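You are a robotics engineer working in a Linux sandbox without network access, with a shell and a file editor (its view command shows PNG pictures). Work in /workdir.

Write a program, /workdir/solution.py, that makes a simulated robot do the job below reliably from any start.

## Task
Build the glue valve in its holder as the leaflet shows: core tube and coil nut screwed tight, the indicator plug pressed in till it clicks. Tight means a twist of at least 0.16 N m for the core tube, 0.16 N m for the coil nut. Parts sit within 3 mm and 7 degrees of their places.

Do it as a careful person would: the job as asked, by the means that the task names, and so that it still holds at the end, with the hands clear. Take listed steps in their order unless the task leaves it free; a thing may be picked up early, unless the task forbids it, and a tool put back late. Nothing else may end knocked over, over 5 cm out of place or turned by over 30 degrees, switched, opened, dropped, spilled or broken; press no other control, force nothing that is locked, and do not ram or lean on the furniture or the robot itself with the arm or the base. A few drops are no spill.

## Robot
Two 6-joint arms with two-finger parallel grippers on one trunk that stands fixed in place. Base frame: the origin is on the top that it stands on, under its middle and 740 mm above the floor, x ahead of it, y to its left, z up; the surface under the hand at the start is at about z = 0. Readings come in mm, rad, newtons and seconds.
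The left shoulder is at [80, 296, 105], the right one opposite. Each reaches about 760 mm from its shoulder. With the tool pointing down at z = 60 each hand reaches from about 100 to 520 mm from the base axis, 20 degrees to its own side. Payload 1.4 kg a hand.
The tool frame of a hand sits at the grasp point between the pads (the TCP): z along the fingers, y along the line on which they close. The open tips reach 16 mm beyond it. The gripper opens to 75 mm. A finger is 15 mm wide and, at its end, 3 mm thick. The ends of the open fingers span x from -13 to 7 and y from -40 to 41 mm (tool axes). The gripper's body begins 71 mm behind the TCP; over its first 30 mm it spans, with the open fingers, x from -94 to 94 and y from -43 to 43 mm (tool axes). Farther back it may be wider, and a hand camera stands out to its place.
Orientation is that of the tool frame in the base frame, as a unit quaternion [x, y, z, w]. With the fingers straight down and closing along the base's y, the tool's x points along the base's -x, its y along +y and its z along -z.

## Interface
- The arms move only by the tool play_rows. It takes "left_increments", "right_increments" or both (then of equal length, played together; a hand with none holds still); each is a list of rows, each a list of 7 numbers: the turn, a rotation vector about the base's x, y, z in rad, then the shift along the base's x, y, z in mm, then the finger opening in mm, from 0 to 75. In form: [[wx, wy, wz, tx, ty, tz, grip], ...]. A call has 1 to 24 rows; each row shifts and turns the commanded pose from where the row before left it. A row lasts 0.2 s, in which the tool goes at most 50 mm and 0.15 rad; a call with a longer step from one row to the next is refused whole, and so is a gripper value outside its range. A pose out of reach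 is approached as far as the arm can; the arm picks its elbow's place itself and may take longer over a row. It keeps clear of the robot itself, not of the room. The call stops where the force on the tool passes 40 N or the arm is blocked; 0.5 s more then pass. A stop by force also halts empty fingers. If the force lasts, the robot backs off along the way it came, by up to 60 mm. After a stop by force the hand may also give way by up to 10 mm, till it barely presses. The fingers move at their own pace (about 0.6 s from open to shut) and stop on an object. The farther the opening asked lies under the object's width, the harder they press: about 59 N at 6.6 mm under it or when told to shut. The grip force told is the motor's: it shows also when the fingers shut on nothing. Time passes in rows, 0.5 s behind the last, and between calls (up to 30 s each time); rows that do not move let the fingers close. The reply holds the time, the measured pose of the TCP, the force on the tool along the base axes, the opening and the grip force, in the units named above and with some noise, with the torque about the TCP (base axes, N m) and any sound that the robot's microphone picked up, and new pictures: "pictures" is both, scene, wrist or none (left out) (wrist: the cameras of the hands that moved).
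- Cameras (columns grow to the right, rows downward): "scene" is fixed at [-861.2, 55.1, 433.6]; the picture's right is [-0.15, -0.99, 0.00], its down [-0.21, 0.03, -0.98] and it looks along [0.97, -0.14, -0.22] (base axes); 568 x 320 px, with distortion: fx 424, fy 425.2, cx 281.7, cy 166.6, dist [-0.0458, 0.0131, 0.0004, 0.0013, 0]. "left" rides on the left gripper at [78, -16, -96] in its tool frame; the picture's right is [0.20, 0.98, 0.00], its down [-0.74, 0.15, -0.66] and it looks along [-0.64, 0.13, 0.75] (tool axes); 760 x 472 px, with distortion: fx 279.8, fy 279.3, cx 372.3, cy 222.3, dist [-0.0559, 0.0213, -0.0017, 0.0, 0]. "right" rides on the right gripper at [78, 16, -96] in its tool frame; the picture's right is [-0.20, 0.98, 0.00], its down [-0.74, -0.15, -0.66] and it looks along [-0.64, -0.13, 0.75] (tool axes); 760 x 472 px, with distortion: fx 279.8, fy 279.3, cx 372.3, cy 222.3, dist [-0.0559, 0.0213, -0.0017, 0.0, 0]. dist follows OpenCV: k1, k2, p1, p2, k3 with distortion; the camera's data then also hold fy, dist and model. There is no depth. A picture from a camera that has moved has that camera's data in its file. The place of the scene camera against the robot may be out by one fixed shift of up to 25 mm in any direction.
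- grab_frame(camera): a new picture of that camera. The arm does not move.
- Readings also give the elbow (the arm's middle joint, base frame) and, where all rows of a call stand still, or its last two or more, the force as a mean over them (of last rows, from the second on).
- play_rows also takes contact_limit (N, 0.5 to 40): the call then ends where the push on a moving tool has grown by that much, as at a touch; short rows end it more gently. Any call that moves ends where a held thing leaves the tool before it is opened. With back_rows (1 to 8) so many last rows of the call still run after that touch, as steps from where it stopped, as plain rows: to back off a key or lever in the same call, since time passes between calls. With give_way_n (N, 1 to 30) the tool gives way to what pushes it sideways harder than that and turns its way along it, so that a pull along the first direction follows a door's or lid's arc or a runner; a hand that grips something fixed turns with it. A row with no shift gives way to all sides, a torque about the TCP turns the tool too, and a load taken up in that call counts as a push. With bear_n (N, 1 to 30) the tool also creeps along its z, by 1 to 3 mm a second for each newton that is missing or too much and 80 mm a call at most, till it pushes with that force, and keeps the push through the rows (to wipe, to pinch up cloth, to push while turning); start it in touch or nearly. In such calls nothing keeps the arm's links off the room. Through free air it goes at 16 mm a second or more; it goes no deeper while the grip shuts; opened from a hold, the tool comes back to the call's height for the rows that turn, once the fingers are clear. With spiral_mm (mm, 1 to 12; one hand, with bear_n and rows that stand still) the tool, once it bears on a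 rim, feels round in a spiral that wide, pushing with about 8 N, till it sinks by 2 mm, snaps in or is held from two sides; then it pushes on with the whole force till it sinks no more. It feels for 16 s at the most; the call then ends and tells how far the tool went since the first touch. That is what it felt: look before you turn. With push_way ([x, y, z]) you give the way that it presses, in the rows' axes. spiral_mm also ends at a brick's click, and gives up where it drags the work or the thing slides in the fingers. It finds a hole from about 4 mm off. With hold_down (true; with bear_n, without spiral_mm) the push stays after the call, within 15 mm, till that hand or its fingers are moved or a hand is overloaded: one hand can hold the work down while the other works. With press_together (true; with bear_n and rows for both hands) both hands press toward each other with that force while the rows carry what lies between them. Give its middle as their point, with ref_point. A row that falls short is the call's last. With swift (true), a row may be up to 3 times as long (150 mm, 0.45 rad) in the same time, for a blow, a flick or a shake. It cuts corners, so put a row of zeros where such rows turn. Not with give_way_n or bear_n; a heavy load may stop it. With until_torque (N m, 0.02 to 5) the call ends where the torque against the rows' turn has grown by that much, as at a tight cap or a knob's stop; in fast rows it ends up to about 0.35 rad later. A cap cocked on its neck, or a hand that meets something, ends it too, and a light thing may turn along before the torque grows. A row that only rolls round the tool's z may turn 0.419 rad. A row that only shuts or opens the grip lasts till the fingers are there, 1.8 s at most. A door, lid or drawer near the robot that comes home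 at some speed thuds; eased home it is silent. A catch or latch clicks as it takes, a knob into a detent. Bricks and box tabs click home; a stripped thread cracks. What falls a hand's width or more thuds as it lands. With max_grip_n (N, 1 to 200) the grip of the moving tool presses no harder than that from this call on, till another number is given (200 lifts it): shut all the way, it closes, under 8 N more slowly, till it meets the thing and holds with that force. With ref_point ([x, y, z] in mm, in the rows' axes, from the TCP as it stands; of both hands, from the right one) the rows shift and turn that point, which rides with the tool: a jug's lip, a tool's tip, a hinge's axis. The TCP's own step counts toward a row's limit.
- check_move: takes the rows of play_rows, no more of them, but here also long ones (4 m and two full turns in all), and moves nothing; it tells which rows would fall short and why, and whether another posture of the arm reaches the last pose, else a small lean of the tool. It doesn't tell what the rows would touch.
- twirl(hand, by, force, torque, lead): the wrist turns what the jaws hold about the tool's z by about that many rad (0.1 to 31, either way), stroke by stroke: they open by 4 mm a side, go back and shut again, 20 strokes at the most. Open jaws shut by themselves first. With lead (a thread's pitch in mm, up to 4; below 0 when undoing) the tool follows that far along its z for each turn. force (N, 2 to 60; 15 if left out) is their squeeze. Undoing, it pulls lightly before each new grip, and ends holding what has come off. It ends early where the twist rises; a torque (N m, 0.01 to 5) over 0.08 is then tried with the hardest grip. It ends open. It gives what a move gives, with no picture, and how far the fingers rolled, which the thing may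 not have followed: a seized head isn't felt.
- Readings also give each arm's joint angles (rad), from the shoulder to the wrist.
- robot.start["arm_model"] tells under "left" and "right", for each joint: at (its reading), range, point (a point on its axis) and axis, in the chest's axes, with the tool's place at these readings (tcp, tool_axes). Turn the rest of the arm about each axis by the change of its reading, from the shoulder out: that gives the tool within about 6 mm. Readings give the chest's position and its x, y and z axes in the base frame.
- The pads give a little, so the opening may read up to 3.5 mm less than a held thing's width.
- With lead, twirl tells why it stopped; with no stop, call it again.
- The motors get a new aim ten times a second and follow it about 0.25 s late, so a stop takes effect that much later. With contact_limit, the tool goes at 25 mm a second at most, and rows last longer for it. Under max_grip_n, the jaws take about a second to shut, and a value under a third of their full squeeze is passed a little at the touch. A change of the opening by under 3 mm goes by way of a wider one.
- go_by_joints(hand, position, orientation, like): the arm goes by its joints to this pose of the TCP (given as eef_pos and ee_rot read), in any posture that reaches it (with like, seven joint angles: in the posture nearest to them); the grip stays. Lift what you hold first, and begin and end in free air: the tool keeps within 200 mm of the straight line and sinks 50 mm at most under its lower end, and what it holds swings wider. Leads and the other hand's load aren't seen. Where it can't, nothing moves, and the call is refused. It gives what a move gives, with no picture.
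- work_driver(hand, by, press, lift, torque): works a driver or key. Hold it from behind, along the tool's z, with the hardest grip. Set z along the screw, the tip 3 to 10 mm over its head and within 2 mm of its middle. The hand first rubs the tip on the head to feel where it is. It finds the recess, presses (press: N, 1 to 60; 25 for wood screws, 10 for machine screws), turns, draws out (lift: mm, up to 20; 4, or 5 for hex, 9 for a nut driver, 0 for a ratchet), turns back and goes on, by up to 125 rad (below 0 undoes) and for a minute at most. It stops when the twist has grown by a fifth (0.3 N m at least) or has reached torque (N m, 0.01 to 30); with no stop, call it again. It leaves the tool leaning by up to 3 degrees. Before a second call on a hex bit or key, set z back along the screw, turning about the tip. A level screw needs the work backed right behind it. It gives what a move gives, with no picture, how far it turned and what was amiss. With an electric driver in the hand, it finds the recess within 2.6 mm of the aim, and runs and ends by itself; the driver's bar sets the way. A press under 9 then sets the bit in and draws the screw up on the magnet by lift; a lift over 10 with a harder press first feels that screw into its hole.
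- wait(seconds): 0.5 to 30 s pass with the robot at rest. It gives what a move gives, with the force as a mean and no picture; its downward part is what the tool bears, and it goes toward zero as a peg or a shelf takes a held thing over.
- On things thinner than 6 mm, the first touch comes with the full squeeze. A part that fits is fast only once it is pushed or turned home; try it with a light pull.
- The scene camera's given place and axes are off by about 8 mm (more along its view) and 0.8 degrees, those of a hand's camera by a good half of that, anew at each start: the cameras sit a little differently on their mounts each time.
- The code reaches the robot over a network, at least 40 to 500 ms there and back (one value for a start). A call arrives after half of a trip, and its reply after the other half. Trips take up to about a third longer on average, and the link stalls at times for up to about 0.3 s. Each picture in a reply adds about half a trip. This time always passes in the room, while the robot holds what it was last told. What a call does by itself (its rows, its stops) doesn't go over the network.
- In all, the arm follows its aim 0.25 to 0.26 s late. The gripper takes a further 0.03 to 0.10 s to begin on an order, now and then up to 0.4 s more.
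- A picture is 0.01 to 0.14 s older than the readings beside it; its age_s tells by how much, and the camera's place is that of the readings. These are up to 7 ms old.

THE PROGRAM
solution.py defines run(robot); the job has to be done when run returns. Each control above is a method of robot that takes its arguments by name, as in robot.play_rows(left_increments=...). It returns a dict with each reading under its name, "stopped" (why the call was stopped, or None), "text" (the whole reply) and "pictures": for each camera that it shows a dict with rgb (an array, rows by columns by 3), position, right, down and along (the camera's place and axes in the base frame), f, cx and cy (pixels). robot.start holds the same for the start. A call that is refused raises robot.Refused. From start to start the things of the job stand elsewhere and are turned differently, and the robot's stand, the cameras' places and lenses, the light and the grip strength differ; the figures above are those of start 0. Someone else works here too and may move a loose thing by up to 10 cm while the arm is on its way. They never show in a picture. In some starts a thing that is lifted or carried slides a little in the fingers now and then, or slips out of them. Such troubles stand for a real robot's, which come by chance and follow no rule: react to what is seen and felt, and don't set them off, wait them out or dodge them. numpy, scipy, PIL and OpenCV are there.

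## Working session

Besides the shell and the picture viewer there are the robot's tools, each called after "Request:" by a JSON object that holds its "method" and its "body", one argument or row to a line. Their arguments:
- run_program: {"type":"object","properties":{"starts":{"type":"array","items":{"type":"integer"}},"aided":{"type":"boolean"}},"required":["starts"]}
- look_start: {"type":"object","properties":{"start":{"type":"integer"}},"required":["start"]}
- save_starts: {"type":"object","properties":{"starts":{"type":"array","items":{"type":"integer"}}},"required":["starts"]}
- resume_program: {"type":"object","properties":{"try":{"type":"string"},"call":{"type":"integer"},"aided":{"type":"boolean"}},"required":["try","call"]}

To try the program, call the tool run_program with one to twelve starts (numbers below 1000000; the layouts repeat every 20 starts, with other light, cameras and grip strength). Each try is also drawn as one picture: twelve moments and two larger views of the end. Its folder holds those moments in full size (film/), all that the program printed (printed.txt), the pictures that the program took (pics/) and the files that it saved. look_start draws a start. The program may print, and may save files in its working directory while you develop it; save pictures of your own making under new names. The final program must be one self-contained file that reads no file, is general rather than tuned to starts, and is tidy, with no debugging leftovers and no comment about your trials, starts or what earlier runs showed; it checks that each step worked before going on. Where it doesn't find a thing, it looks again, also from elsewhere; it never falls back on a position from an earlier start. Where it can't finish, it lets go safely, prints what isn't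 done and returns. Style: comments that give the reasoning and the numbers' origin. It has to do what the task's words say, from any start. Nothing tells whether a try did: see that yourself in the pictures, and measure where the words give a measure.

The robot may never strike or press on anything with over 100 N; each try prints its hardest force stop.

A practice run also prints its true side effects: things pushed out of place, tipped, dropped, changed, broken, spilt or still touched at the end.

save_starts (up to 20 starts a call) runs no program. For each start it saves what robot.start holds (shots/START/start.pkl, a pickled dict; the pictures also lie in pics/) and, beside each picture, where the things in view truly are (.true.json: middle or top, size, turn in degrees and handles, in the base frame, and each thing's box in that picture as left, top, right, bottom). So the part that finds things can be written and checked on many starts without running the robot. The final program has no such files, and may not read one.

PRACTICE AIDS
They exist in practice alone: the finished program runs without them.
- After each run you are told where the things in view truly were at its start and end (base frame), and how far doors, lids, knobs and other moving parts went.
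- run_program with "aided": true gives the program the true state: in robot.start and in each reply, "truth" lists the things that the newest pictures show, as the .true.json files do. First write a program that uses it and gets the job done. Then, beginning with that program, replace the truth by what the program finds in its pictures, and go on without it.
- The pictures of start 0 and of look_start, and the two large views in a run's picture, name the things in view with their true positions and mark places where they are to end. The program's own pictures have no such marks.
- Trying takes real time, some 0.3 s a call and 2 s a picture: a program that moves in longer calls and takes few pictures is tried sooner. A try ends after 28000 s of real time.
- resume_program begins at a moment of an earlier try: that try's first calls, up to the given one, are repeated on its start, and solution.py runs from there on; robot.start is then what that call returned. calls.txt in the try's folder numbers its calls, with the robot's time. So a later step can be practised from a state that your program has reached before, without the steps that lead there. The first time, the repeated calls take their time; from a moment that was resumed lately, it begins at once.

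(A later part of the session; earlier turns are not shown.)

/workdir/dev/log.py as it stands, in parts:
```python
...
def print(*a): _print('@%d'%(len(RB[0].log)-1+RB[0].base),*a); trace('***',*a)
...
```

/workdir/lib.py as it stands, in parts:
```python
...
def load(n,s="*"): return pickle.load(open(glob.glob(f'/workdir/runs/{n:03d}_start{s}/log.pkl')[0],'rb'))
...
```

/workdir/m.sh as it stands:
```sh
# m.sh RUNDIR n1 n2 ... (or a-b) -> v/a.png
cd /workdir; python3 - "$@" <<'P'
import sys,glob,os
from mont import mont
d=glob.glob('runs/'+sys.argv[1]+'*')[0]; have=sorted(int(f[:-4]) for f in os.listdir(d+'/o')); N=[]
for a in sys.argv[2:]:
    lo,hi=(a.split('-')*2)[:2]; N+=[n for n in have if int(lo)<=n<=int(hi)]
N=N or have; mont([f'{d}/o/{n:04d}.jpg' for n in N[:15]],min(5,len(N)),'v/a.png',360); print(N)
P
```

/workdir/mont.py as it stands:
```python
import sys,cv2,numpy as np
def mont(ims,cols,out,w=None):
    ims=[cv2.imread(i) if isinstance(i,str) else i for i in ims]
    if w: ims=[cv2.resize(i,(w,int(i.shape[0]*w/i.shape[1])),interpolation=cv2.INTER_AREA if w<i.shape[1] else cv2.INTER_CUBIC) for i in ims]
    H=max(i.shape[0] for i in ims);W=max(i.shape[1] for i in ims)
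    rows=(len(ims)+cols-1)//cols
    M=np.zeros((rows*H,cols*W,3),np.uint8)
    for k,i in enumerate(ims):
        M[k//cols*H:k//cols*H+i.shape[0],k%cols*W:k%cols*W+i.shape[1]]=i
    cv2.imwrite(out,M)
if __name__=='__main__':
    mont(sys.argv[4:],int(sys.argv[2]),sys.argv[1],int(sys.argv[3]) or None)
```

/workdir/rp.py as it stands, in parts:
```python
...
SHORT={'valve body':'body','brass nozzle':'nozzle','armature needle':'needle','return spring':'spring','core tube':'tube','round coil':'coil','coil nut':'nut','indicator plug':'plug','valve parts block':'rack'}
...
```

Request:
{"method": "run_program", "body": {
  "starts": [3,0,6,7,8,9,10,11],
  "aided": true
}}

```text
start 3: the program ran to its end; ended at 1496 s after 961 calls; force stops 0; side effects: none; picture: runs/034_start3/film.png
truly, at the start (base frame, mm): brass nozzle middle [429.0, 301.0, 17.0], turned 76.0 degrees; armature needle middle [196.0, 200.0, 6.0], turned -93.0 degrees; return spring middle [349.0, 156.0, 33.0], turned -68.0 degrees; round coil middle [246.0, -193.0, 18.0], turned -158.0 degrees; core tube middle [420.0, -169.0, 33.0], turned -98.0 degrees; coil nut middle [309.0, -132.0, 8.0], turned -156.0 degrees; indicator plug middle [366.0, 115.0, 39.0], turned -68.0 degrees; valve parts block middle [341.0, 176.0, 15.0], turned -68.0 degrees; grease tub middle [630.0, -350.0, 37.0], turned -90.0 degrees; shim carton middle [630.0, 400.0, 26.0], turned -90.0 degrees; leaflet middle [569.0, -34.0, 133.0], turned -90.0 degrees; clogged element middle [315.0, -660.0, 32.0], turned -90.0 degrees
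truly, at the end (base frame, mm): valve body middle [325.0, -27.0, 44.0], turned -91.0 degrees; round coil middle [325.0, -7.0, 84.0], turned -91.0 degrees; core tube middle [325.0, -20.0, 85.0], turned 0.0 degrees; coil nut middle [325.0, -20.0, 111.0], turned 28.0 degrees; indicator plug middle [326.0, 13.0, 101.0], turned -90.0 degrees; valve parts block middle [341.0, 176.0, 15.0], turned -68.0 degrees; clogged element middle [315.0, -660.0, 32.0], turned -90.0 degrees; grease tub middle [630.0, -350.0, 37.0], turned -90.0 degrees
@145 plan needle 13.6 left lean -97.0 at [229. 200.   6.] [237. -15.   6.]
@301 tube: no free way for the left arm
@541 The tube is tight: 0.30 N m.
@908 The nut is tight: 0.41 N m.
@942 ! play_rows None ['heard: snap']
@958 The valve is built.
@958 bod 26/0/-91 noz 14/0/35 nee 38/1/168 spr 78/1/-81 tub 52/0/0 coi 66/0/-91 nut 103/0/28 plu 83/0/-90
@961 real 1993 cpu 108 sim 1496.0

start 0: the program ran to its end; ended at 1546 s after 848 calls; force stops 0; side effects: none; picture: runs/034_start0/film.png
truly, at the start (base frame, mm): valve body middle [449.0, -271.0, 18.0], turned -141.0 degrees; brass nozzle middle [158.0, -116.0, 17.0], turned -11.0 degrees; armature needle middle [200.0, -204.0, 6.0], turned 168.0 degrees; round coil middle [623.0, -324.0, 18.0], turned -17.0 degrees; core tube middle [265.0, -112.0, 33.0], turned -31.0 degrees; coil nut middle [377.0, 3.0, 8.0], turned 53.0 degrees; indicator plug middle [234.0, -53.0, 39.0], turned -32.0 degrees; shim carton middle [304.0, 375.0, 26.0], turned -45.0 degrees; valve parts block middle [177.0, -18.0, 15.0], turned -32.0 degrees; leaflet middle [568.0, 45.0, 133.0], turned -45.0 degrees
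truly, at the end (base frame, mm): valve body middle [390.0, -143.0, 44.0], turned -46.0 degrees; round coil middle [376.0, -128.0, 84.0], turned -45.0 degrees; core tube middle [385.0, -138.0, 85.0], turned -51.0 degrees; coil nut middle [385.0, -138.0, 111.0], turned 86.0 degrees; indicator plug middle [363.0, -115.0, 101.0], turned -46.0 degrees; shim carton middle [304.0, 375.0, 26.0], turned -45.0 degrees; valve parts block middle [177.0, -18.0, 15.0], turned -32.0 degrees; leaflet middle [568.0, 45.0, 133.0], turned -45.0 degrees
@132 plan needle 14.2 right lean 90.0 at [ 208. -224.    6.] [ 400. -274.    6.]
@418 The tube is tight: 0.29 N m.
@794 The nut is tight: 0.51 N m.
@830 ! play_rows None ['heard: snap']
@845 The valve is built.
@845 bod 26/0/-46 noz 14/0/-119 nee 38/1/-140 spr 78/1/-64 tub 52/0/-51 coi 66/0/-45 nut 103/0/86 plu 83/0/-46
@848 real 2121 cpu 89 sim 1545.9

start 6: the program ran to its end; ended at 1344 s after 793 calls; force stops 0; side effects: none; picture: runs/034_start6/film.png
truly, at the start (base frame, mm): valve body middle [173.0, 39.0, 18.0], turned -73.0 degrees; brass nozzle middle [375.0, 27.0, 17.0], turned 2.0 degrees; armature needle middle [458.0, -165.0, 11.0], turned 67.0 degrees; return spring middle [283.0, 75.0, 33.0], turned -33.0 degrees; round coil middle [450.0, -386.0, 18.0], turned -156.0 degrees; core tube middle [223.0, -165.0, 33.0], turned 152.0 degrees; coil nut middle [304.0, -65.0, 8.0], turned 9.0 degrees; indicator plug middle [320.0, 50.0, 39.0], turned -33.0 degrees; shim carton middle [304.0, 375.0, 26.0], turned -45.0 degrees; valve parts block middle [265.0, 87.0, 15.0], turned -33.0 degrees; leaflet middle [546.0, 57.0, 133.0], turned -46.0 degrees
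truly, at the end (base frame, mm): valve body middle [390.0, -143.0, 44.0], turned -46.0 degrees; round coil middle [377.0, -128.0, 84.0], turned -49.0 degrees; core tube middle [385.0, -138.0, 85.0], turned -146.0 degrees; coil nut middle [385.0, -138.0, 111.0], turned 62.0 degrees; indicator plug middle [364.0, -113.0, 101.0], turned -48.0 degrees; valve parts block middle [265.0, 87.0, 15.0], turned -33.0 degrees; leaflet middle [546.0, 57.0, 133.0], turned -46.0 degrees
@126 plan needle 14.3 right lean 98.0 at [ 430. -154.   10.] [ 327. -288.    6.]
@416 The tube is tight: 0.36 N m.
@736 The nut is tight: 0.41 N m.
@776 ! play_rows None ['heard: snap']
@790 Not seen in place at the end: coil.
@790 bod 26/0/-46 noz 14/0/76 nee 38/0/54 spr 78/1/-64 tub 52/0/-146 coi 66/0/-49 nut 103/0/62 plu 83/0/-48
@793 real 1770 cpu 86 sim 1343.7

start 7: the program ran to its end; ended at 3578 s after 1845 calls; force stops 0; side effects: none; picture: runs/034_start7/film.png
truly, at the start (base frame, mm): valve body middle [247.0, 127.0, 18.0], turned 86.0 degrees; brass nozzle middle [422.0, 357.0, 17.0], turned 100.0 degrees; armature needle middle [459.0, -52.0, 6.0], turned -138.0 degrees; return spring middle [435.0, 167.0, 33.0], turned -54.0 degrees; round coil middle [407.0, -135.0, 18.0], turned -24.0 degrees; core tube middle [262.0, 36.0, 33.0], turned -157.0 degrees; coil nut middle [482.0, 54.0, 8.0], turned -162.0 degrees; indicator plug middle [461.0, 131.0, 39.0], turned -54.0 degrees; valve parts block middle [422.0, 185.0, 15.0], turned -54.0 degrees; grease tub middle [680.0, -300.0, 37.0], turned -90.0 degrees; clogged element middle [365.0, -610.0, 32.0], turned -90.0 degrees; shim carton middle [680.0, 450.0, 26.0], turned -90.0 degrees; leaflet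 middle [634.0, 30.0, 133.0], turned -90.0 degrees
truly, at the end (base frame, mm): valve body middle [375.0, 23.0, 44.0], turned -90.0 degrees; armature needle middle [459.0, -52.0, 6.0], turned -138.0 degrees; return spring middle [435.0, 167.0, 33.0], turned -54.0 degrees; round coil middle [407.0, -135.0, 18.0], turned -24.0 degrees; core tube middle [262.0, 36.0, 33.0], turned -157.0 degrees; coil nut middle [482.0, 54.0, 8.0], turned -162.0 degrees; indicator plug middle [461.0, 131.0, 39.0], turned -54.0 degrees; valve parts block middle [422.0, 185.0, 15.0], turned -54.0 degrees; clogged element middle [365.0, -610.0, 32.0], turned -90.0 degrees
@201 nozzle: the nozzle did not stay in the valve
@337 ! play_rows None ["right hand out of reach, approached as far as the arm can: row 10 (row 10: the arm would meet the robot's body; short by 12.0 mm and 0.122 rad)"]
@360 nozzle: the nozzle is not to be found
@481 ! play_rows None ["right hand out of reach, approached as far as the arm can: row 18 (row 18: the arm would meet the robot's body; short by 6.0 mm and 0.017 rad)"]
@516 nozzle: the nozzle is not to be found
@666 nozzle: the nozzle is not to be found
@825 nozzle: the nozzle is not to be found
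@955 ! play_rows None ["right hand out of reach, approached as far as the arm can: row 18 (row 18: the arm would meet the robot's body; short by 3.0 mm and 0.017 rad)"]
@990 nozzle: the nozzle is not to be found
@1114 ! play_rows None ["right hand out of reach, approached as far as the arm can: row 18 (row 18: the arm would meet the robot's body; short by 6.0 mm and 0.017 rad)"]
@1165 nozzle: the nozzle is not to be found
@1293 ! play_rows None ["right hand out of reach, approached as far as the arm can: row 18 (row 18: the arm would meet the robot's body; short by 3.0 mm and 0.017 rad)"]
@1328 nozzle: the nozzle is not to be found
@1481 nozzle: the nozzle is not to be found
@1635 nozzle: the nozzle is not to be found
@1685 nozzle: neither hand can take the nozzle where it is
@1843 nozzle: the nozzle is not to be found
@1843 Not done: nozzle, needle, spring, tube, coil, nut, plug (the nozzle is not in place)
@1845 real 3953 cpu 592 sim 3578.1

start 8: the program ran to its end; ended at 1507 s after 852 calls; force stops 0; side effects: none; picture: runs/034_start8/film.png
truly, at the start (base frame, mm): valve body middle [249.0, 123.0, 18.0], turned -148.0 degrees; brass nozzle middle [223.0, 320.0, 17.0], turned -77.0 degrees; armature needle middle [243.0, 419.0, 6.0], turned -24.0 degrees; return spring middle [436.0, 374.0, 33.0], turned -53.0 degrees; round coil middle [334.0, -102.0, 18.0], turned -93.0 degrees; core tube middle [420.0, 239.0, 33.0], turned 140.0 degrees; coil nut middle [336.0, -16.0, 8.0], turned -177.0 degrees; indicator plug middle [463.0, 339.0, 39.0], turned -53.0 degrees; valve parts block middle [423.0, 392.0, 15.0], turned -53.0 degrees; clogged element middle [365.0, -510.0, 32.0], turned -90.0 degrees; leaflet middle [634.0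, 130.0, 133.0], turned -90.0 degrees; grease tub middle [680.0, -200.0, 37.0], turned -90.0 degrees; shim carton middle [680.0, 550.0, 26.0], turned -90.0 degrees; filter cover middle [345.0, -710.0, 89.0], turned -90.0 degrees
truly, at the end (base frame, mm): valve body middle [375.0, 123.0, 44.0], turned -91.0 degrees; round coil middle [375.0, 143.0, 84.0], turned -91.0 degrees; core tube middle [375.0, 130.0, 85.0], turned 111.0 degrees; coil nut middle [375.0, 130.0, 111.0], turned -163.0 degrees; indicator plug middle [375.0, 162.0, 101.0], turned 90.0 degrees; valve parts block middle [423.0, 392.0, 15.0], turned -52.0 degrees; clogged element middle [365.0, -510.0, 32.0], turned -90.0 degrees; filter cover middle [345.0, -710.0, 89.0], turned -90.0 degrees; leaflet middle [634.0, 130.0, 133.0], turned -90.0 degrees
@397 The tube is tight: 0.27 N m.
@403 coil: the coil is not seen where it was
@750 The nut is tight: 0.52 N m.
@791 plug: it does not click
@836 ! play_rows None ['heard: snap']
@850 The valve is built.
@850 bod 26/0/-91 noz 14/0/-175 nee 38/1/131 spr 78/1/-95 tub 52/0/111 coi 66/0/-91 nut 103/0/-163 plu 83/0/90
@852 real 2026 cpu 93 sim 1507.1

start 9: the program ran to its end; ended at 1481 s after 893 calls; force stops 0; side effects: none; picture: runs/034_start9/film.png
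truly, at the start (base frame, mm): valve body middle [548.0, 134.0, 18.0], turned 138.0 degrees; brass nozzle middle [347.0, -65.0, 17.0], turned -90.0 degrees; armature needle middle [430.0, -114.0, 8.0], turned 65.0 degrees; return spring middle [412.0, -6.0, 33.0], turned -81.0 degrees; round coil middle [457.0, -232.0, 18.0], turned -86.0 degrees; core tube middle [290.0, -235.0, 33.0], turned 51.0 degrees; coil nut middle [314.0, -2.0, 8.0], turned 46.0 degrees; indicator plug middle [418.0, -50.0, 39.0], turned -81.0 degrees; leaflet middle [607.0, -225.0, 133.0], turned -86.0 degrees; valve parts block middle [408.0, 15.0, 15.0], turned -81.0 degrees; shim carton middle [680.0, 250.0, 26.0], turned -90.0 degrees
truly, at the end (base frame, mm): valve body middle [375.0, -177.0, 44.0], turned -91.0 degrees; round coil middle [377.0, -157.0, 84.0], turned -99.0 degrees; core tube middle [375.0, -170.0, 85.0], turned 21.0 degrees; coil nut middle [375.0, -170.0, 111.0], turned -4.0 degrees; indicator plug middle [380.0, -138.0, 101.0], turned -99.0 degrees; valve parts block middle [408.0, 15.0, 15.0], turned -81.0 degrees; leaflet middle [607.0, -225.0, 133.0], turned -86.0 degrees
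@44 plan body 8.1 left lean 23.0 at [557. 146.   0.] [259. -76.   0.]
@157 plan needle 15.1 right lean 105.0 at [423. -95.  11.] [242.  52.   6.]
@446 The tube is tight: 0.22 N m.
@543 nut: the nut is not seen where it was
@847 The nut is tight: 0.37 N m.
@877 ! play_rows None ['heard: snap']
@891 Not seen in place at the end: coil.
@891 bod 26/0/-91 noz 14/0/145 nee 38/1/169 spr 78/1/-103 tub 52/0/21 coi 66/0/-99 nut 103/0/-4 plu 83/0/-99
@893 real 1964 cpu 101 sim 1481.3

start 10: the program ran to its end; ended at 305 s after 130 calls; force stops 0; side effects: none; picture: runs/034_start10/film.png
truly, at the start (base frame, mm): valve body middle [193.0, 139.0, 18.0], turned -89.0 degrees; brass nozzle middle [384.0, 81.0, 15.0], turned 133.0 degrees; armature needle middle [260.0, 59.0, 6.0], turned 123.0 degrees; return spring middle [435.0, 222.0, 33.0], turned -115.0 degrees; round coil middle [316.0, -286.0, 18.0], turned 32.0 degrees; core tube middle [311.0, -96.0, 33.0], turned 117.0 degrees; coil nut middle [250.0, 114.0, 8.0], turned -102.0 degrees; indicator plug middle [416.0, 182.0, 39.0], turned -115.0 degrees; valve parts block middle [444.0, 242.0, 15.0], turned -115.0 degrees; grease tub middle [680.0, -300.0, 37.0], turned -90.0 degrees; clogged element middle [365.0, -610.0, 32.0], turned -90.0 degrees; shim carton middle [680.0, 450.0, 26.0], turned -90.0 degrees; leaflet middle [624.0, 29.0, 133.0], turned -92.0 degrees
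truly, at the end (base frame, mm): valve body middle [375.0, 23.0, 44.0], turned -90.0 degrees; brass nozzle middle [384.0, 81.0, 15.0], turned 133.0 degrees; armature needle middle [260.0, 59.0, 6.0], turned 123.0 degrees; return spring middle [435.0, 222.0, 33.0], turned -115.0 degrees; round coil middle [316.0, -286.0, 18.0], turned 32.0 degrees; core tube middle [311.0, -96.0, 33.0], turned 117.0 degrees; coil nut middle [250.0, 114.0, 8.0], turned -102.0 degrees; indicator plug middle [416.0, 182.0, 39.0], turned -115.0 degrees; valve parts block middle [444.0, 242.0, 15.0], turned -115.0 degrees; clogged element middle [365.0, -610.0, 32.0], turned -90.0 degrees
@81 nozzle: neither hand can take the nozzle where it is
@86 nozzle: neither hand can take the nozzle where it is
@90 nozzle: neither hand can take the nozzle where it is
@95 nozzle: neither hand can take the nozzle where it is
@99 nozzle: neither hand can take the nozzle where it is
@104 nozzle: neither hand can take the nozzle where it is
@108 nozzle: neither hand can take the nozzle where it is
@112 nozzle: neither hand can take the nozzle where it is
@116 nozzle: neither hand can take the nozzle where it is
@120 nozzle: neither hand can take the nozzle where it is
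@124 nozzle: neither hand can take the nozzle where it is
@128 nozzle: neither hand can take the nozzle where it is
@128 Not done: nozzle, needle, spring, tube, coil, nut, plug (the nozzle is not in place)
@130 real 437 cpu 77 sim 304.6

start 11: the program ran to its end; ended at 572 s after 316 calls; force stops 0; side effects: none; picture: runs/034_start11/film.png
truly, at the start (base frame, mm): valve body middle [543.0, 145.0, 18.0], turned 22.0 degrees; brass nozzle middle [256.0, -30.0, 17.0], turned -95.0 degrees; armature needle middle [247.0, -158.0, 6.0], turned 97.0 degrees; return spring middle [448.0, -5.0, 33.0], turned -75.0 degrees; round coil middle [478.0, -227.0, 18.0], turned -50.0 degrees; core tube middle [341.0, -344.0, 33.0], turned -14.0 degrees; coil nut middle [455.0, -292.0, 8.0], turned -6.0 degrees; indicator plug middle [459.0, -48.0, 39.0], turned -75.0 degrees; leaflet middle [634.0, -170.0, 133.0], turned -90.0 degrees; valve parts block middle [443.0, 16.0, 15.0], turned -75.0 degrees; shim carton middle [680.0, 250.0, 26.0], turned -90.0 degrees
truly, at the end (base frame, mm): valve body middle [375.0, -177.0, 44.0], turned -90.0 degrees; brass nozzle middle [230.0, -54.0, 17.0], turned 55.0 degrees; armature needle middle [247.0, -158.0, 6.0], turned 97.0 degrees; return spring middle [448.0, -5.0, 33.0], turned -75.0 degrees; round coil middle [478.0, -227.0, 18.0], turned -50.0 degrees; core tube middle [341.0, -344.0, 33.0], turned -14.0 degrees; coil nut middle [455.0, -292.0, 8.0], turned -6.0 degrees; indicator plug middle [459.0, -48.0, 39.0], turned -75.0 degrees; valve parts block middle [443.0, 16.0, 15.0], turned -75.0 degrees; exchange valve middle [295.0, 720.0, 23.0], turned -90.0 degrees; leaflet middle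 [634.0, -170.0, 133.0], turned -90.0 degrees
@44 plan body 7.7 left lean 15.0 at [534. 147.   0.] [220. -85.   0.]
@252 nozzle: the nozzle does not go in
@274 nozzle: neither hand can take the nozzle where it is
@278 nozzle: neither hand can take the nozzle where it is
@282 nozzle: neither hand can take the nozzle where it is
@286 nozzle: neither hand can take the nozzle where it is
@290 nozzle: neither hand can take the nozzle where it is
@294 nozzle: neither hand can take the nozzle where it is
@298 nozzle: neither hand can take the nozzle where it is
@302 nozzle: neither hand can take the nozzle where it is
@306 nozzle: neither hand can take the nozzle where it is
@310 nozzle: neither hand can take the nozzle where it is
@314 nozzle: neither hand can take the nozzle where it is
@314 Not done: nozzle, needle, spring, tube, coil, nut, plug (the nozzle is not in place)
@316 real 727 cpu 86 sim 571.7
```

```bash
cd /workdir; cat > z3.py <<'P'
from rp import *
run=int(sys.argv[1]); name=sys.argv[2]
for s in sys.argv[3:]:
    L=load(run,s); last=None; out=[]
    for n,e in enumerate(L):
        for t in e['rep'].get('truth') or []:
            if SHORT.get(t['name'])==name and e['rep'].get('pictures'):
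                v=(int(t['yaw']),int(t['foot_top_z'][0]),int(t['tilt']))
                if v!=last: out.append(f"{n}{(e['tag'] or '')[:3]}:{v[0]}/{v[1]}/{v[2]}"); last=v
    print(s,' '.join(out))
P
python3 z3.py 34 coil 9 6 0 3 8; grep -E "stroke|\*\*\*|CHECK|plan|final|insert" runs/034_start9/trace.txt | awk '/CHECKPOINT coil/{f=1} f' | cut -c1-200
```

```text
9 0:-86/0/0 462coi:-86/27/1 465coi:-91/118/3 468coi:-91/117/3 495coi:-90/103/1 510coi:-91/103/1 528coi:-91/94/2 530coi:-91/66/1 534coi:-91/66/0 649nut:-92/66/0 849nut:-99/66/0 876plu:-99/65/1 882plu:-99/66/0
6 0:-156/0/0 436coi:-156/25/0 440coi:-45/121/2 451coi:-45/104/1 454coi:-45/92/1 456coi:-45/66/0 738nut:-50/66/0 781plu:-49/66/0
0 0:-17/0/0 439coi:-14/0/0 441coi:-14/18/2 444coi:-42/119/1 447coi:-42/118/1 462coi:-43/104/1 467coi:-44/105/1 470coi:-45/91/2 472coi:-43/66/1 476coi:-43/66/0 559nut:-44/66/0 593nut:-43/66/0 610nut:-44/66/0 628nut:-43/66/0 645nut:-44/66/0 788nut:-45/66/0
3 0:-158/0/0 558coi:-166/0/1 560coi:-166/27/1 563coi:-97/126/1 577coi:-92/104/1 580coi:-92/93/2 582coi:-91/66/0 592nut:-90/66/0 631nut:-89/66/0 672nut:-91/66/0
8 0:-93/0/0 403coi:-87/0/0 437coi:-87/27/0 440coi:-90/122/1 443coi:-90/122/2 454coi:-91/105/1 457coi:-91/94/1 459coi:-90/66/0 515nut:-89/66/0 567nut:-90/66/0 793plu:-91/66/0
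CHECKPOINT coil 448
plan coil 4.7 right lean -23.0 at [ 473. -238.   -0.] None
528 r insert coil hol=0.85/1.0 coi=0.56/0.6 tub=0.47/0.6 | xy [ 0.79 -0.14] depth 7.0 sd [0.18 0.19 0.42] z 94.9 tilt 1.5 | true [375, -157, 113] foot 94 tilt 2 yaw -91
530 r insert coil hol=0.82/0.9 coi=0.57/0.8 tub=0.49/1.1 | xy [ 0.36 -0.39] depth 35.2 sd [0.19 0.2  0.47] z 66.6 tilt 0.1 | true [375, -157, 85] foot 66 tilt 1 yaw -91
*** ok coil 534 66.0 0
CHECKPOINT nut 534
plan nut 4.9 right lean 8.0 at [327.   5.  -2.] None
*** nut: the nut is not seen where it was
plan nut 5.0 right lean 8.0 at [286. -76.  -3.] None
584 r insert nut hol=0.68/0.6 nut=0.65/1.1 tub=0.40/0.6 | xy [-0.22  0.96] depth 7.3 sd [0.35 0.19 0.41] z 109.6 tilt 2.2 | true [374, -170, 120] foot 111 tilt 2 yaw 4
stroke 609 r [ 0.06  0.04 -0.02  0.05 -0.01  0.02  0.04  0.06 -0.01] 42.8 0.0
stroke 624 r [0.07 0.04 0.07 0.05 0.1  0.08 0.07 0.05 0.05] 24.5 42.5
stroke 643 r [0.04 0.08 0.09 0.08 0.07 0.01 0.04 0.07 0.06] 24.8 42.5
stroke 660 r [0.05 0.03 0.05 0.07 0.08 0.07 0.03 0.09 0.06] 24.8 41.8
stroke 677 r [0.06 0.07 0.07 0.05 0.04 0.08 0.05 0.09 0.04] 24.8 42.0
stroke 694 r [0.05 0.06 0.07 0.1  0.09 0.06 0.04 0.02 0.06] 24.5 41.7
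stroke 711 r [0.05 0.09 0.08 0.08 0.05 0.04 0.07 0.05 0.05] 24.5 41.8
stroke 729 r [0.05 0.05 0.04 0.09 0.1  0.1  0.08 0.05 0.03] 24.8 42.3
stroke 746 r [0.05 0.07 0.07 0.06 0.04 0.08 0.05 0.08 0.05] 24.5 42.1
stroke 763 r [0.09 0.04 0.05 0.06 0.09 0.08 0.07 0.06 0.04] 24.8 42.6
stroke 780 r [0.05 0.05 0.04 0.08 0.04 0.06 0.04 0.08 0.07] 24.5 42.7
stroke 798 r [0.03 0.06 0.08 0.05 0.04 0.07 0.09 0.06 0.04] 24.5 41.3
stroke 816 r [0.04 0.05 0.02 0.07 0.04 0.06 0.05 0.01 0.04] 24.8 42.2
stroke 833 r [0.05 0.06 0.05 0.04 0.07 0.07 0.08 0.06 0.06] 24.5 42.8
stroke 845 r [0.03 0.12 0.32 0.44] 24.8 42.2
*** The nut is tight: 0.37 N m.
*** ok nut 849 103.0 0
CHECKPOINT plug 849
plan plug 7.6 right lean 15.0 at [431. -41.  22.] None
876 r insert plug hol=0.77/0.7 plu=0.59/1.1 coi=0.69/1.9 | xy [ 1.95 -0.12] depth 6.7 sd [0.27 1.25 0.96] z 85.4 tilt 6.2 | true [381, -137, 101] foot 84 tilt 2 yaw -99
*** ! play_rows None ['heard: snap']
*** ok plug 882 83.0 0
CHECKPOINT check 882
*** Not seen in place at the end: coil.
final ('body', np.float64(11.1), np.float64(-1.4)) ('coil', np.float64(35.5), np.float64(-9.3)) ('nut', np.float64(13.8), np.float64(39.9)) ('plug', np.float64(7.9), np.float64(-0.3))
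*** bod 26/0/-91 noz 14/0/145 nee 38/1/169 spr 78/1/-103 tub 52/0/21 coi 66/0/-99 nut 103/0/-4 plu 83/0/-99
*** real 1964 cpu 101 sim 1481.3
```

```bash
cd /workdir; awk '/CHECKPOINT nozzle/{f=1} f' runs/034_start7/trace.txt | head -60 | cut -c1-220
```

```text
CHECKPOINT nozzle 136
plan nozzle 5.2 left lean 0.0 at [403. 365.  -0.] None
144 l expect nozzle noz=0.59/0.7 |  z -0.0 tilt 0.0 | true [422, 357, 17] foot 0 tilt 0 yaw 100
147 l expect nozzle noz=0.59/1.4 |  z -0.0 tilt 0.0 | true [422, 357, 17] foot 0 tilt 0 yaw 100
158 l expect nozzle noz=0.61/0.9 |  z -0.0 tilt 0.0 | true [422, 357, 17] foot 0 tilt 0 yaw 100
160 l take nozzle noz=0.54/0.7 |  z -0.0 tilt 0.1 | true [422, 357, 17] foot 0 tilt 1 yaw 100
162 l expect nozzle noz=0.59/0.7 |  z 32.8 tilt 0.5 | true [424, 357, 49] foot 32 tilt 0 yaw 100
166 l expect nozzle hol=0.60/0.9 noz=0.52/0.7 bod=0.63/0.5 | xy [ 1.51 -0.42] depth -29.1 sd [0.43 0.75 0.98] z 68.8 tilt 0.5 | true [374, 28, 85] foot 68 tilt 1 yaw -9
169 r witnesses nozzle hol=0.44/1.2 noz=0.55/0.6 bod=0.39/0.6 | xy [ 2.42 -0.73] depth -28.7 sd [0.49 0.84 0.71] z 68.2 tilt 1.2 | true [374, 28, 85] foot 68 tilt 1 yaw -9
178 l hover nozzle hol=0.63/0.9 noz=0.49/0.9 bod=0.59/0.5 | xy [-0.36  0.71] depth -3.6 sd [0.24 0.47 0.67] z 43.0 tilt 1.1 | true [376, 30, 60] foot 43 tilt 2 yaw -7
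179 r hover nozzle hol=0.42/0.9 bod=0.32/0.3 | xy [-0.37  0.72] depth -3.6 sd [0.26 0.48 0.68] z 43.1 tilt 1.1 | true [376, 30, 60] foot 43 tilt 2 yaw -7
184 l hover nozzle hol=0.61/0.9 noz=0.48/0.6 bod=0.54/0.3 | xy [ 0.16 -0.01] depth -2.8 sd [0.21 0.44 0.65] z 42.3 tilt 1.2 | true [375, 30, 59] foot 42 tilt 2 yaw -5
185 r hover nozzle hol=0.43/1.1 bod=0.33/0.4 | xy [0.13 0.03] depth -2.9 sd [0.24 0.45 0.66] z 42.4 tilt 1.2 | true [375, 30, 59] foot 42 tilt 2 yaw -5
187 l insert nozzle hol=0.60/1.5 bod=0.53/0.6 noz=0.39/0.1 | xy [-0.17 -0.52] depth 3.6 sd [0.18 0.42 0.64] z 36.0 tilt 0.7 | true [375, 30, 53] foot 36 tilt 2 yaw -5
191 bring (no nozzle)
197 lookout (no nozzle)
lookout [367.  37.  68.] ('left', array([253., 151., 168.]))
201 lookout (no nozzle)
lookout [367.  37.  68.] ('left', array([253., 151., 168.]))
*** nozzle: the nozzle did not stay in the valve
205 lookout (no nozzle)
lookout [367.  37.  68.] ('left', array([253., 151., 168.]))
209 lookout (no nozzle)
lookout [367.  37.  68.] ('left', array([253., 151., 168.]))
find nozzle 1 None ([375.0, 30.0, 31.0], 0)
213 lookout (no nozzle)
lookout [337.  36.  10.] ('left', array([242., 132., 211.]))
find nozzle 2 None ([375.0, 30.0, 31.0], 0)
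217 lookout (no nozzle)
lookout [397.  36.  10.] ('left', array([399., 209., 178.]))
find nozzle 3 None ([375.0, 30.0, 31.0], 0)
221 lookout (no nozzle)
lookout [367.  66.  10.] ('left', array([251., 133., 206.]))
find nozzle 4 None ([375.0, 30.0, 31.0], 0)
225 lookout (no nozzle)
lookout [337.   6.  10.] ('left', array([201.,   4., 211.]))
find nozzle 5 None ([375.0, 30.0, 31.0], 0)
229 lookout (no nozzle)
lookout [397.   6.  10.] ('left', array([395.,  47., 251.]))
find nozzle 6 None ([375.0, 30.0, 31.0], 0)
233 lookout (no nozzle)
lookout [337.  66.  10.] ('left', array([272., 131., 232.]))
find nozzle 7 None ([375.0, 30.0, 31.0], 0)
237 lookout (no nozzle)
lookout [397.  66.  10.] ('left', array([374., 153., 233.]))
find nozzle 8 None ([375.0, 30.0, 31.0], 0)
241 lookout (no nozzle)
lookout [367.  96.  10.] ('left', array([287., 140., 232.]))
find nozzle 9 None ([375.0, 30.0, 31.0], 0)
247 lookout (no nozzle)
lookout [337. -24.  10.] ('right', array([ 242., -119.,  212.]))
find nozzle 10 None ([375.0, 30.0, 31.0], 0)
253 lookout (no nozzle)
lookout [427. 126.  10.] ('left', array([310., 192., 209.]))
find nozzle 11 None ([375.0, 30.0, 31.0], 0)
257 lookout (no nozzle)
lookout [247.  36.  10.] ('left', array([202., 114., 233.]))
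find nozzle 12 None ([375.0, 30.0, 31.0], 0)
261 lookout (no nozzle)
lookout [487.  66.  10.] ('left', array([370., 134., 212.]))
```

```bash
cd /workdir; awk '/CHECKPOINT nozzle/{f=1} f' runs/034_start11/trace.txt | head -70 | cut -c1-220
```

```text
CHECKPOINT nozzle 109
plan nozzle 4.7 right lean 0.0 at [254. -28.   0.] None
113 r expect nozzle hol=0.53/0.7 noz=0.63/0.6 |  z 0.1 tilt 0.0 | true [256, -30, 17] foot 0 tilt 0 yaw -95
116 r expect nozzle hol=0.52/0.8 noz=0.50/1.0 |  z 0.1 tilt 0.0 | true [256, -30, 17] foot 0 tilt 0 yaw -95
124 r expect nozzle hol=0.53/1.2 noz=0.52/1.0 |  z 0.1 tilt 0.0 | true [256, -30, 17] foot 0 tilt 0 yaw -95
126 r take nozzle hol=0.52/0.8 noz=0.45/1.0 |  z 2.4 tilt 0.8 | true [256, -30, 17] foot 0 tilt 1 yaw -95
128 r expect nozzle hol=0.53/0.7 noz=0.51/0.6 |  z 33.1 tilt 0.6 | true [256, -30, 48] foot 31 tilt 1 yaw -95
131 r expect nozzle hol=0.65/1.4 noz=0.57/0.6 bod=0.59/0.9 | xy [0.97 0.45] depth -35.4 sd [0.84 0.41 1.16] z 75.4 tilt 0.7 | true [376, -171, 91] foot 74 tilt 2 yaw -145
134 l witnesses nozzle hol=0.68/1.8 bod=0.61/0.4 noz=0.64/0.3 | xy [1.   0.69] depth -35.1 sd [0.49 0.43 0.59] z 75.0 tilt 0.8 | true [376, -171, 91] foot 74 tilt 2 yaw -145
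140 r hover nozzle hol=0.65/1.3 noz=0.42/0.4 bod=0.51/1.5 | xy [-0.57  0.06] depth -1.7 sd [0.39 0.2  0.59] z 41.6 tilt 0.1 | true [375, -170, 58] foot 41 tilt 1 yaw -145
141 l hover nozzle hol=0.71/0.5 bod=0.53/0.4 | xy [-0.56  0.07] depth -1.7 sd [0.4  0.22 0.59] z 41.6 tilt 0.1 | true [375, -170, 58] foot 41 tilt 1 yaw -145
144 r hover nozzle hol=0.64/1.1 bod=0.52/1.0 noz=0.55/0.5 | xy [-0.12  0.26] depth -2.7 sd [0.94 0.21 1.42] z 42.7 tilt 2.4 | true [376, -170, 60] foot 43 tilt 1 yaw -144
145 l hover nozzle hol=0.71/0.7 bod=0.54/0.3 | xy [-0.1   0.25] depth -2.6 sd [0.94 0.24 1.42] z 42.6 tilt 2.4 | true [376, -170, 60] foot 42 tilt 1 yaw -144
149 r hover nozzle hol=0.65/0.8 bod=0.52/1.0 noz=0.57/0.1 | xy [-0.17  0.48] depth -2.7 sd [0.74 0.2  1.21] z 42.7 tilt 0.6 | true [376, -170, 60] foot 42 tilt 1 yaw -144
150 l hover nozzle hol=0.71/0.4 bod=0.55/0.3 | xy [-0.16  0.48] depth -2.7 sd [0.74 0.22 1.21] z 42.7 tilt 0.6 | true [376, -170, 60] foot 42 tilt 1 yaw -144
152 r insert nozzle hol=0.64/2.1 bod=0.51/1.7 noz=0.48/0.1 | xy [-0.02  0.02] depth 0.9 sd [0.69 0.18 1.14] z 39.1 tilt 0.4 | true [375, -170, 56] foot 39 tilt 2 yaw -144
155 r hover nozzle hol=0.63/0.8 bod=0.49/1.3 noz=0.58/0.2 | xy [-0.05  0.41] depth -2.6 sd [0.65 0.18 1.06] z 42.7 tilt 0.7 | true [376, -170, 60] foot 42 tilt 1 yaw -144
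156 l hover nozzle hol=0.71/0.4 bod=0.55/0.4 | xy [-0.04  0.4 ] depth -2.5 sd [0.66 0.21 1.06] z 42.6 tilt 0.7 | true [376, -170, 60] foot 42 tilt 1 yaw -144
158 r insert nozzle hol=0.64/0.8 bod=0.53/1.5 noz=0.49/0.1 | xy [ 0.09 -0.05] depth 1.0 sd [0.62 0.17 1.02] z 39.1 tilt 0.4 | true [375, -170, 56] foot 39 tilt 2 yaw -144
173 r hover nozzle hol=0.65/0.6 bod=0.52/1.4 noz=0.55/0.1 | xy [0.42 0.22] depth -2.7 sd [0.6  0.18 0.98] z 42.8 tilt 0.7 | true [375, -171, 60] foot 43 tilt 1 yaw -144
174 l hover nozzle hol=0.70/0.4 bod=0.56/0.2 | xy [0.42 0.23] depth -2.7 sd [0.61 0.21 0.98] z 42.8 tilt 0.7 | true [375, -171, 60] foot 43 tilt 1 yaw -144
179 r hover nozzle hol=0.63/0.7 bod=0.50/1.4 noz=0.56/0.1 | xy [-0.3   1.11] depth -2.9 sd [0.58 0.18 0.93] z 43.0 tilt 1.0 | true [376, -170, 60] foot 43 tilt 1 yaw -145
180 l hover nozzle hol=0.69/0.3 bod=0.56/0.2 | xy [-0.31  1.12] depth -3.0 sd [0.59 0.2  0.94] z 43.1 tilt 1.0 | true [376, -170, 60] foot 43 tilt 1 yaw -145
182 r insert nozzle hol=0.64/1.4 bod=0.50/1.6 noz=0.47/0.1 | xy [0.07 0.2 ] depth 1.2 sd [0.55 0.17 0.91] z 38.9 tilt 0.5 | true [375, -170, 56] foot 39 tilt 2 yaw -145
187 r hover nozzle hol=0.63/1.1 bod=0.49/0.8 noz=0.56/0.1 | xy [-0.15  0.18] depth -3.0 sd [0.54 0.17 0.88] z 43.1 tilt 0.8 | true [375, -170, 60] foot 43 tilt 1 yaw -145
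188 l hover nozzle hol=0.70/0.4 bod=0.58/0.2 | xy [-0.15  0.18] depth -3.0 sd [0.55 0.2  0.89] z 43.1 tilt 0.8 | true [375, -170, 60] foot 43 tilt 1 yaw -145
193 r hover nozzle hol=0.64/1.1 bod=0.48/1.6 noz=0.51/0.1 | xy [-0.15 -0.38] depth -3.1 sd [0.53 0.17 0.86] z 43.2 tilt 0.7 | true [375, -170, 60] foot 43 tilt 1 yaw -145
194 l hover nozzle hol=0.71/0.4 bod=0.57/0.2 | xy [-0.15 -0.38] depth -3.1 sd [0.54 0.2  0.87] z 43.2 tilt 0.7 | true [375, -170, 60] foot 43 tilt 1 yaw -145
196 r insert nozzle hol=0.64/0.6 bod=0.50/1.7 noz=0.44/0.1 | xy [ 0.01 -0.68] depth 1.1 sd [0.5  0.16 0.85] z 39.1 tilt 0.7 | true [374, -170, 56] foot 39 tilt 2 yaw -145
201 r hover nozzle hol=0.63/0.9 bod=0.53/1.6 noz=0.52/0.2 | xy [-1.16  0.56] depth -3.2 sd [0.51 0.16 0.83] z 43.5 tilt 0.7 | true [376, -169, 60] foot 43 tilt 1 yaw -145
202 l hover nozzle hol=0.72/0.4 bod=0.55/0.4 | xy [-1.15  0.56] depth -3.2 sd [0.52 0.19 0.83] z 43.5 tilt 0.7 | true [376, -169, 60] foot 43 tilt 1 yaw -145
204 r insert nozzle hol=0.64/0.7 bod=0.50/1.7 noz=0.48/0.1 | xy [-0.34 -0.52] depth 1.1 sd [0.49 0.15 0.82] z 39.1 tilt 0.5 | true [375, -170, 56] foot 39 tilt 2 yaw -145
208 r hover nozzle hol=0.64/0.8 bod=0.51/1.5 noz=0.53/0.2 | xy [1.16 0.62] depth -3.0 sd [0.49 0.16 0.79] z 43.2 tilt 1.1 | true [376, -171, 60] foot 43 tilt 1 yaw -145
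209 l hover nozzle hol=0.71/0.5 bod=0.55/0.4 | xy [1.16 0.62] depth -3.0 sd [0.5  0.19 0.8 ] z 43.2 tilt 1.1 | true [376, -171, 60] foot 43 tilt 1 yaw -145
213 r hover nozzle hol=0.65/1.5 bod=0.51/1.7 noz=0.53/0.1 | xy [0.27 0.26] depth -3.0 sd [0.48 0.16 0.77] z 43.2 tilt 0.9 | true [375, -170, 60] foot 43 tilt 1 yaw -146
214 l hover nozzle hol=0.71/0.4 bod=0.57/0.3 | xy [0.28 0.26] depth -3.0 sd [0.49 0.19 0.78] z 43.2 tilt 0.9 | true [375, -170, 60] foot 43 tilt 1 yaw -146
216 r insert nozzle hol=0.64/0.6 bod=0.50/1.7 noz=0.46/0.2 | xy [ 0.42 -0.15] depth 1.1 sd [0.46 0.15 0.77] z 39.1 tilt 0.9 | true [375, -171, 56] foot 39 tilt 2 yaw -146
222 r hover nozzle hol=0.64/0.5 bod=0.54/2.1 noz=0.54/0.2 | xy [-1.23  1.47] depth -2.9 sd [0.46 0.15 0.75] z 43.3 tilt 0.9 | true [377, -169, 60] foot 43 tilt 1 yaw -146
223 l hover nozzle hol=0.71/0.3 bod=0.55/0.2 | xy [-1.23  1.47] depth -2.9 sd [0.48 0.18 0.76] z 43.3 tilt 0.9 | true [377, -169, 60] foot 43 tilt 1 yaw -146
225 r insert nozzle hol=0.63/1.2 bod=0.48/1.7 noz=0.48/0.1 | xy [-0.36 -0.33] depth 1.3 sd [0.44 0.15 0.74] z 39.1 tilt 0.6 | true [375, -170, 56] foot 39 tilt 2 yaw -146
230 r hover nozzle hol=0.65/0.9 bod=0.52/1.8 noz=0.51/0.1 | xy [ 1.08 -0.56] depth -2.9 sd [0.45 0.16 0.73] z 43.2 tilt 0.9 | true [375, -171, 60] foot 43 tilt 2 yaw -146
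231 l hover nozzle hol=0.71/0.3 bod=0.53/0.2 | xy [ 1.08 -0.56] depth -2.9 sd [0.46 0.19 0.74] z 43.2 tilt 0.9 | true [375, -171, 60] foot 43 tilt 2 yaw -146
233 r insert nozzle hol=0.66/0.6 bod=0.53/1.5 noz=0.43/0.1 | xy [ 0.63 -0.75] depth 1.1 sd [0.43 0.15 0.72] z 39.2 tilt 1.0 | true [374, -171, 56] foot 39 tilt 2 yaw -146
240 r hover nozzle hol=0.65/0.9 noz=0.55/0.1 bod=0.47/1.8 | xy [1.22 1.78] depth -2.4 sd [0.44 0.15 0.71] z 42.8 tilt 0.6 | true [377, -171, 60] foot 43 tilt 1 yaw -146
241 l hover nozzle hol=0.72/0.4 bod=0.58/0.5 | xy [1.24 1.76] depth -2.4 sd [0.45 0.19 0.72] z 42.8 tilt 0.6 | true [377, -171, 60] foot 43 tilt 1 yaw -146
243 r insert nozzle hol=0.64/1.7 bod=0.47/1.5 noz=0.46/0.1 | xy [ 0.72 -0.41] depth 1.5 sd [0.42 0.15 0.71] z 38.9 tilt 0.6 | true [374, -171, 56] foot 39 tilt 2 yaw -146
248 r hover nozzle hol=0.64/1.6 bod=0.55/1.5 noz=0.51/0.1 | xy [-1.05 -0.68] depth -2.5 sd [0.42 0.15 0.7 ] z 42.8 tilt 0.3 | true [374, -169, 60] foot 42 tilt 2 yaw -146
249 l hover nozzle hol=0.70/0.4 bod=0.55/0.4 | xy [-1.05 -0.68] depth -2.5 sd [0.43 0.18 0.7 ] z 42.8 tilt 0.3 | true [374, -169, 60] foot 42 tilt 2 yaw -146
251 r insert nozzle hol=0.64/1.7 bod=0.53/1.0 noz=0.50/0.2 | xy [-0.14 -0.79] depth 1.2 sd [0.4  0.14 0.69] z 39.2 tilt 0.8 | true [374, -170, 56] foot 39 tilt 2 yaw -146
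*** nozzle: the nozzle does not go in
254 r recover nozzle hol=0.63/1.5 noz=0.57/0.3 bod=0.58/1.1 | xy [-0.05 -1.05] depth -30.7 sd [0.42 0.19 0.68] z 71.1 tilt 0.4 | true [374, -170, 88] foot 70 tilt 2 yaw -146
258 r put_down nozzle hol=0.63/1.4 noz=0.40/0.5 |  z 11.5 tilt 0.1 | true [219, -93, 27] foot 10 tilt 2 yaw -85
260 r put_down nozzle hol=0.64/0.9 noz=0.41/0.4 |  z 1.0 tilt 0.4 | true [219, -93, 17] foot 0 tilt 2 yaw -84
264 r put_down nozzle hol=0.65/0.7 noz=0.03/0.1 |  z 1.2 tilt 0.5 | true [230, -54, 17] foot 0 tilt 180 yaw 55
find nozzle 1 None ([230.0, -54.0, 17.0], 180)
270 lookout (no nozzle)
lookout [218. -62.  10.] ('right', array([ 154., -126.,  234.]))
find nozzle 2 (np.float64(0.45), np.int64(1), array([229., -52.,  17.]), np.float64(-1.0)) ([230.0, -54.0, 17.0], 180)
274 lookout (no nozzle)
lookout [229. -52.  11.] ('right', array([ 331., -229.,  138.]))
find nozzle 3 (np.float64(0.88), np.int64(2), array([229., -53.,  17.]), np.float64(-1.0)) ([230.0, -54.0, 17.0], 180)
*** nozzle: neither hand can take the nozzle where it is
find nozzle 1 (np.float64(0.56), np.int64(1), array([229., -53.,  17.]), np.float64(-1.0)) ([230.0, -54.0, 17.0], 180)
278 lookout (no nozzle)
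lookout [229. -53.  11.] ('right', array([ 62., -99., 178.]))
find nozzle 2 (np.float64(1.13), np.int64(2), array([230., -52.,  17.]), np.float64(-1.0)) ([230.0, -54.0, 17.0], 180)
*** nozzle: neither hand can take the nozzle where it is
find nozzle 1 (np.float64(0.56), np.int64(1), array([229., -52.,  17.]), np.float64(-1.0)) ([230.0, -54.0, 17.0], 180)
282 lookout (no nozzle)
lookout [229. -52.  11.] ('right', array([ 282., -249.,  139.]))
```

```bash
cd /workdir; ./m.sh 034_start11 124-152 182 258-264; cp v/a.png v/b.png; ./m.sh 034_start7 184-209
```

```text
[124, 126, 128, 131, 134, 140, 141, 144, 145, 149, 150, 152, 182, 258, 260, 264]
[184, 185, 187, 191, 197, 201, 205, 209]
```

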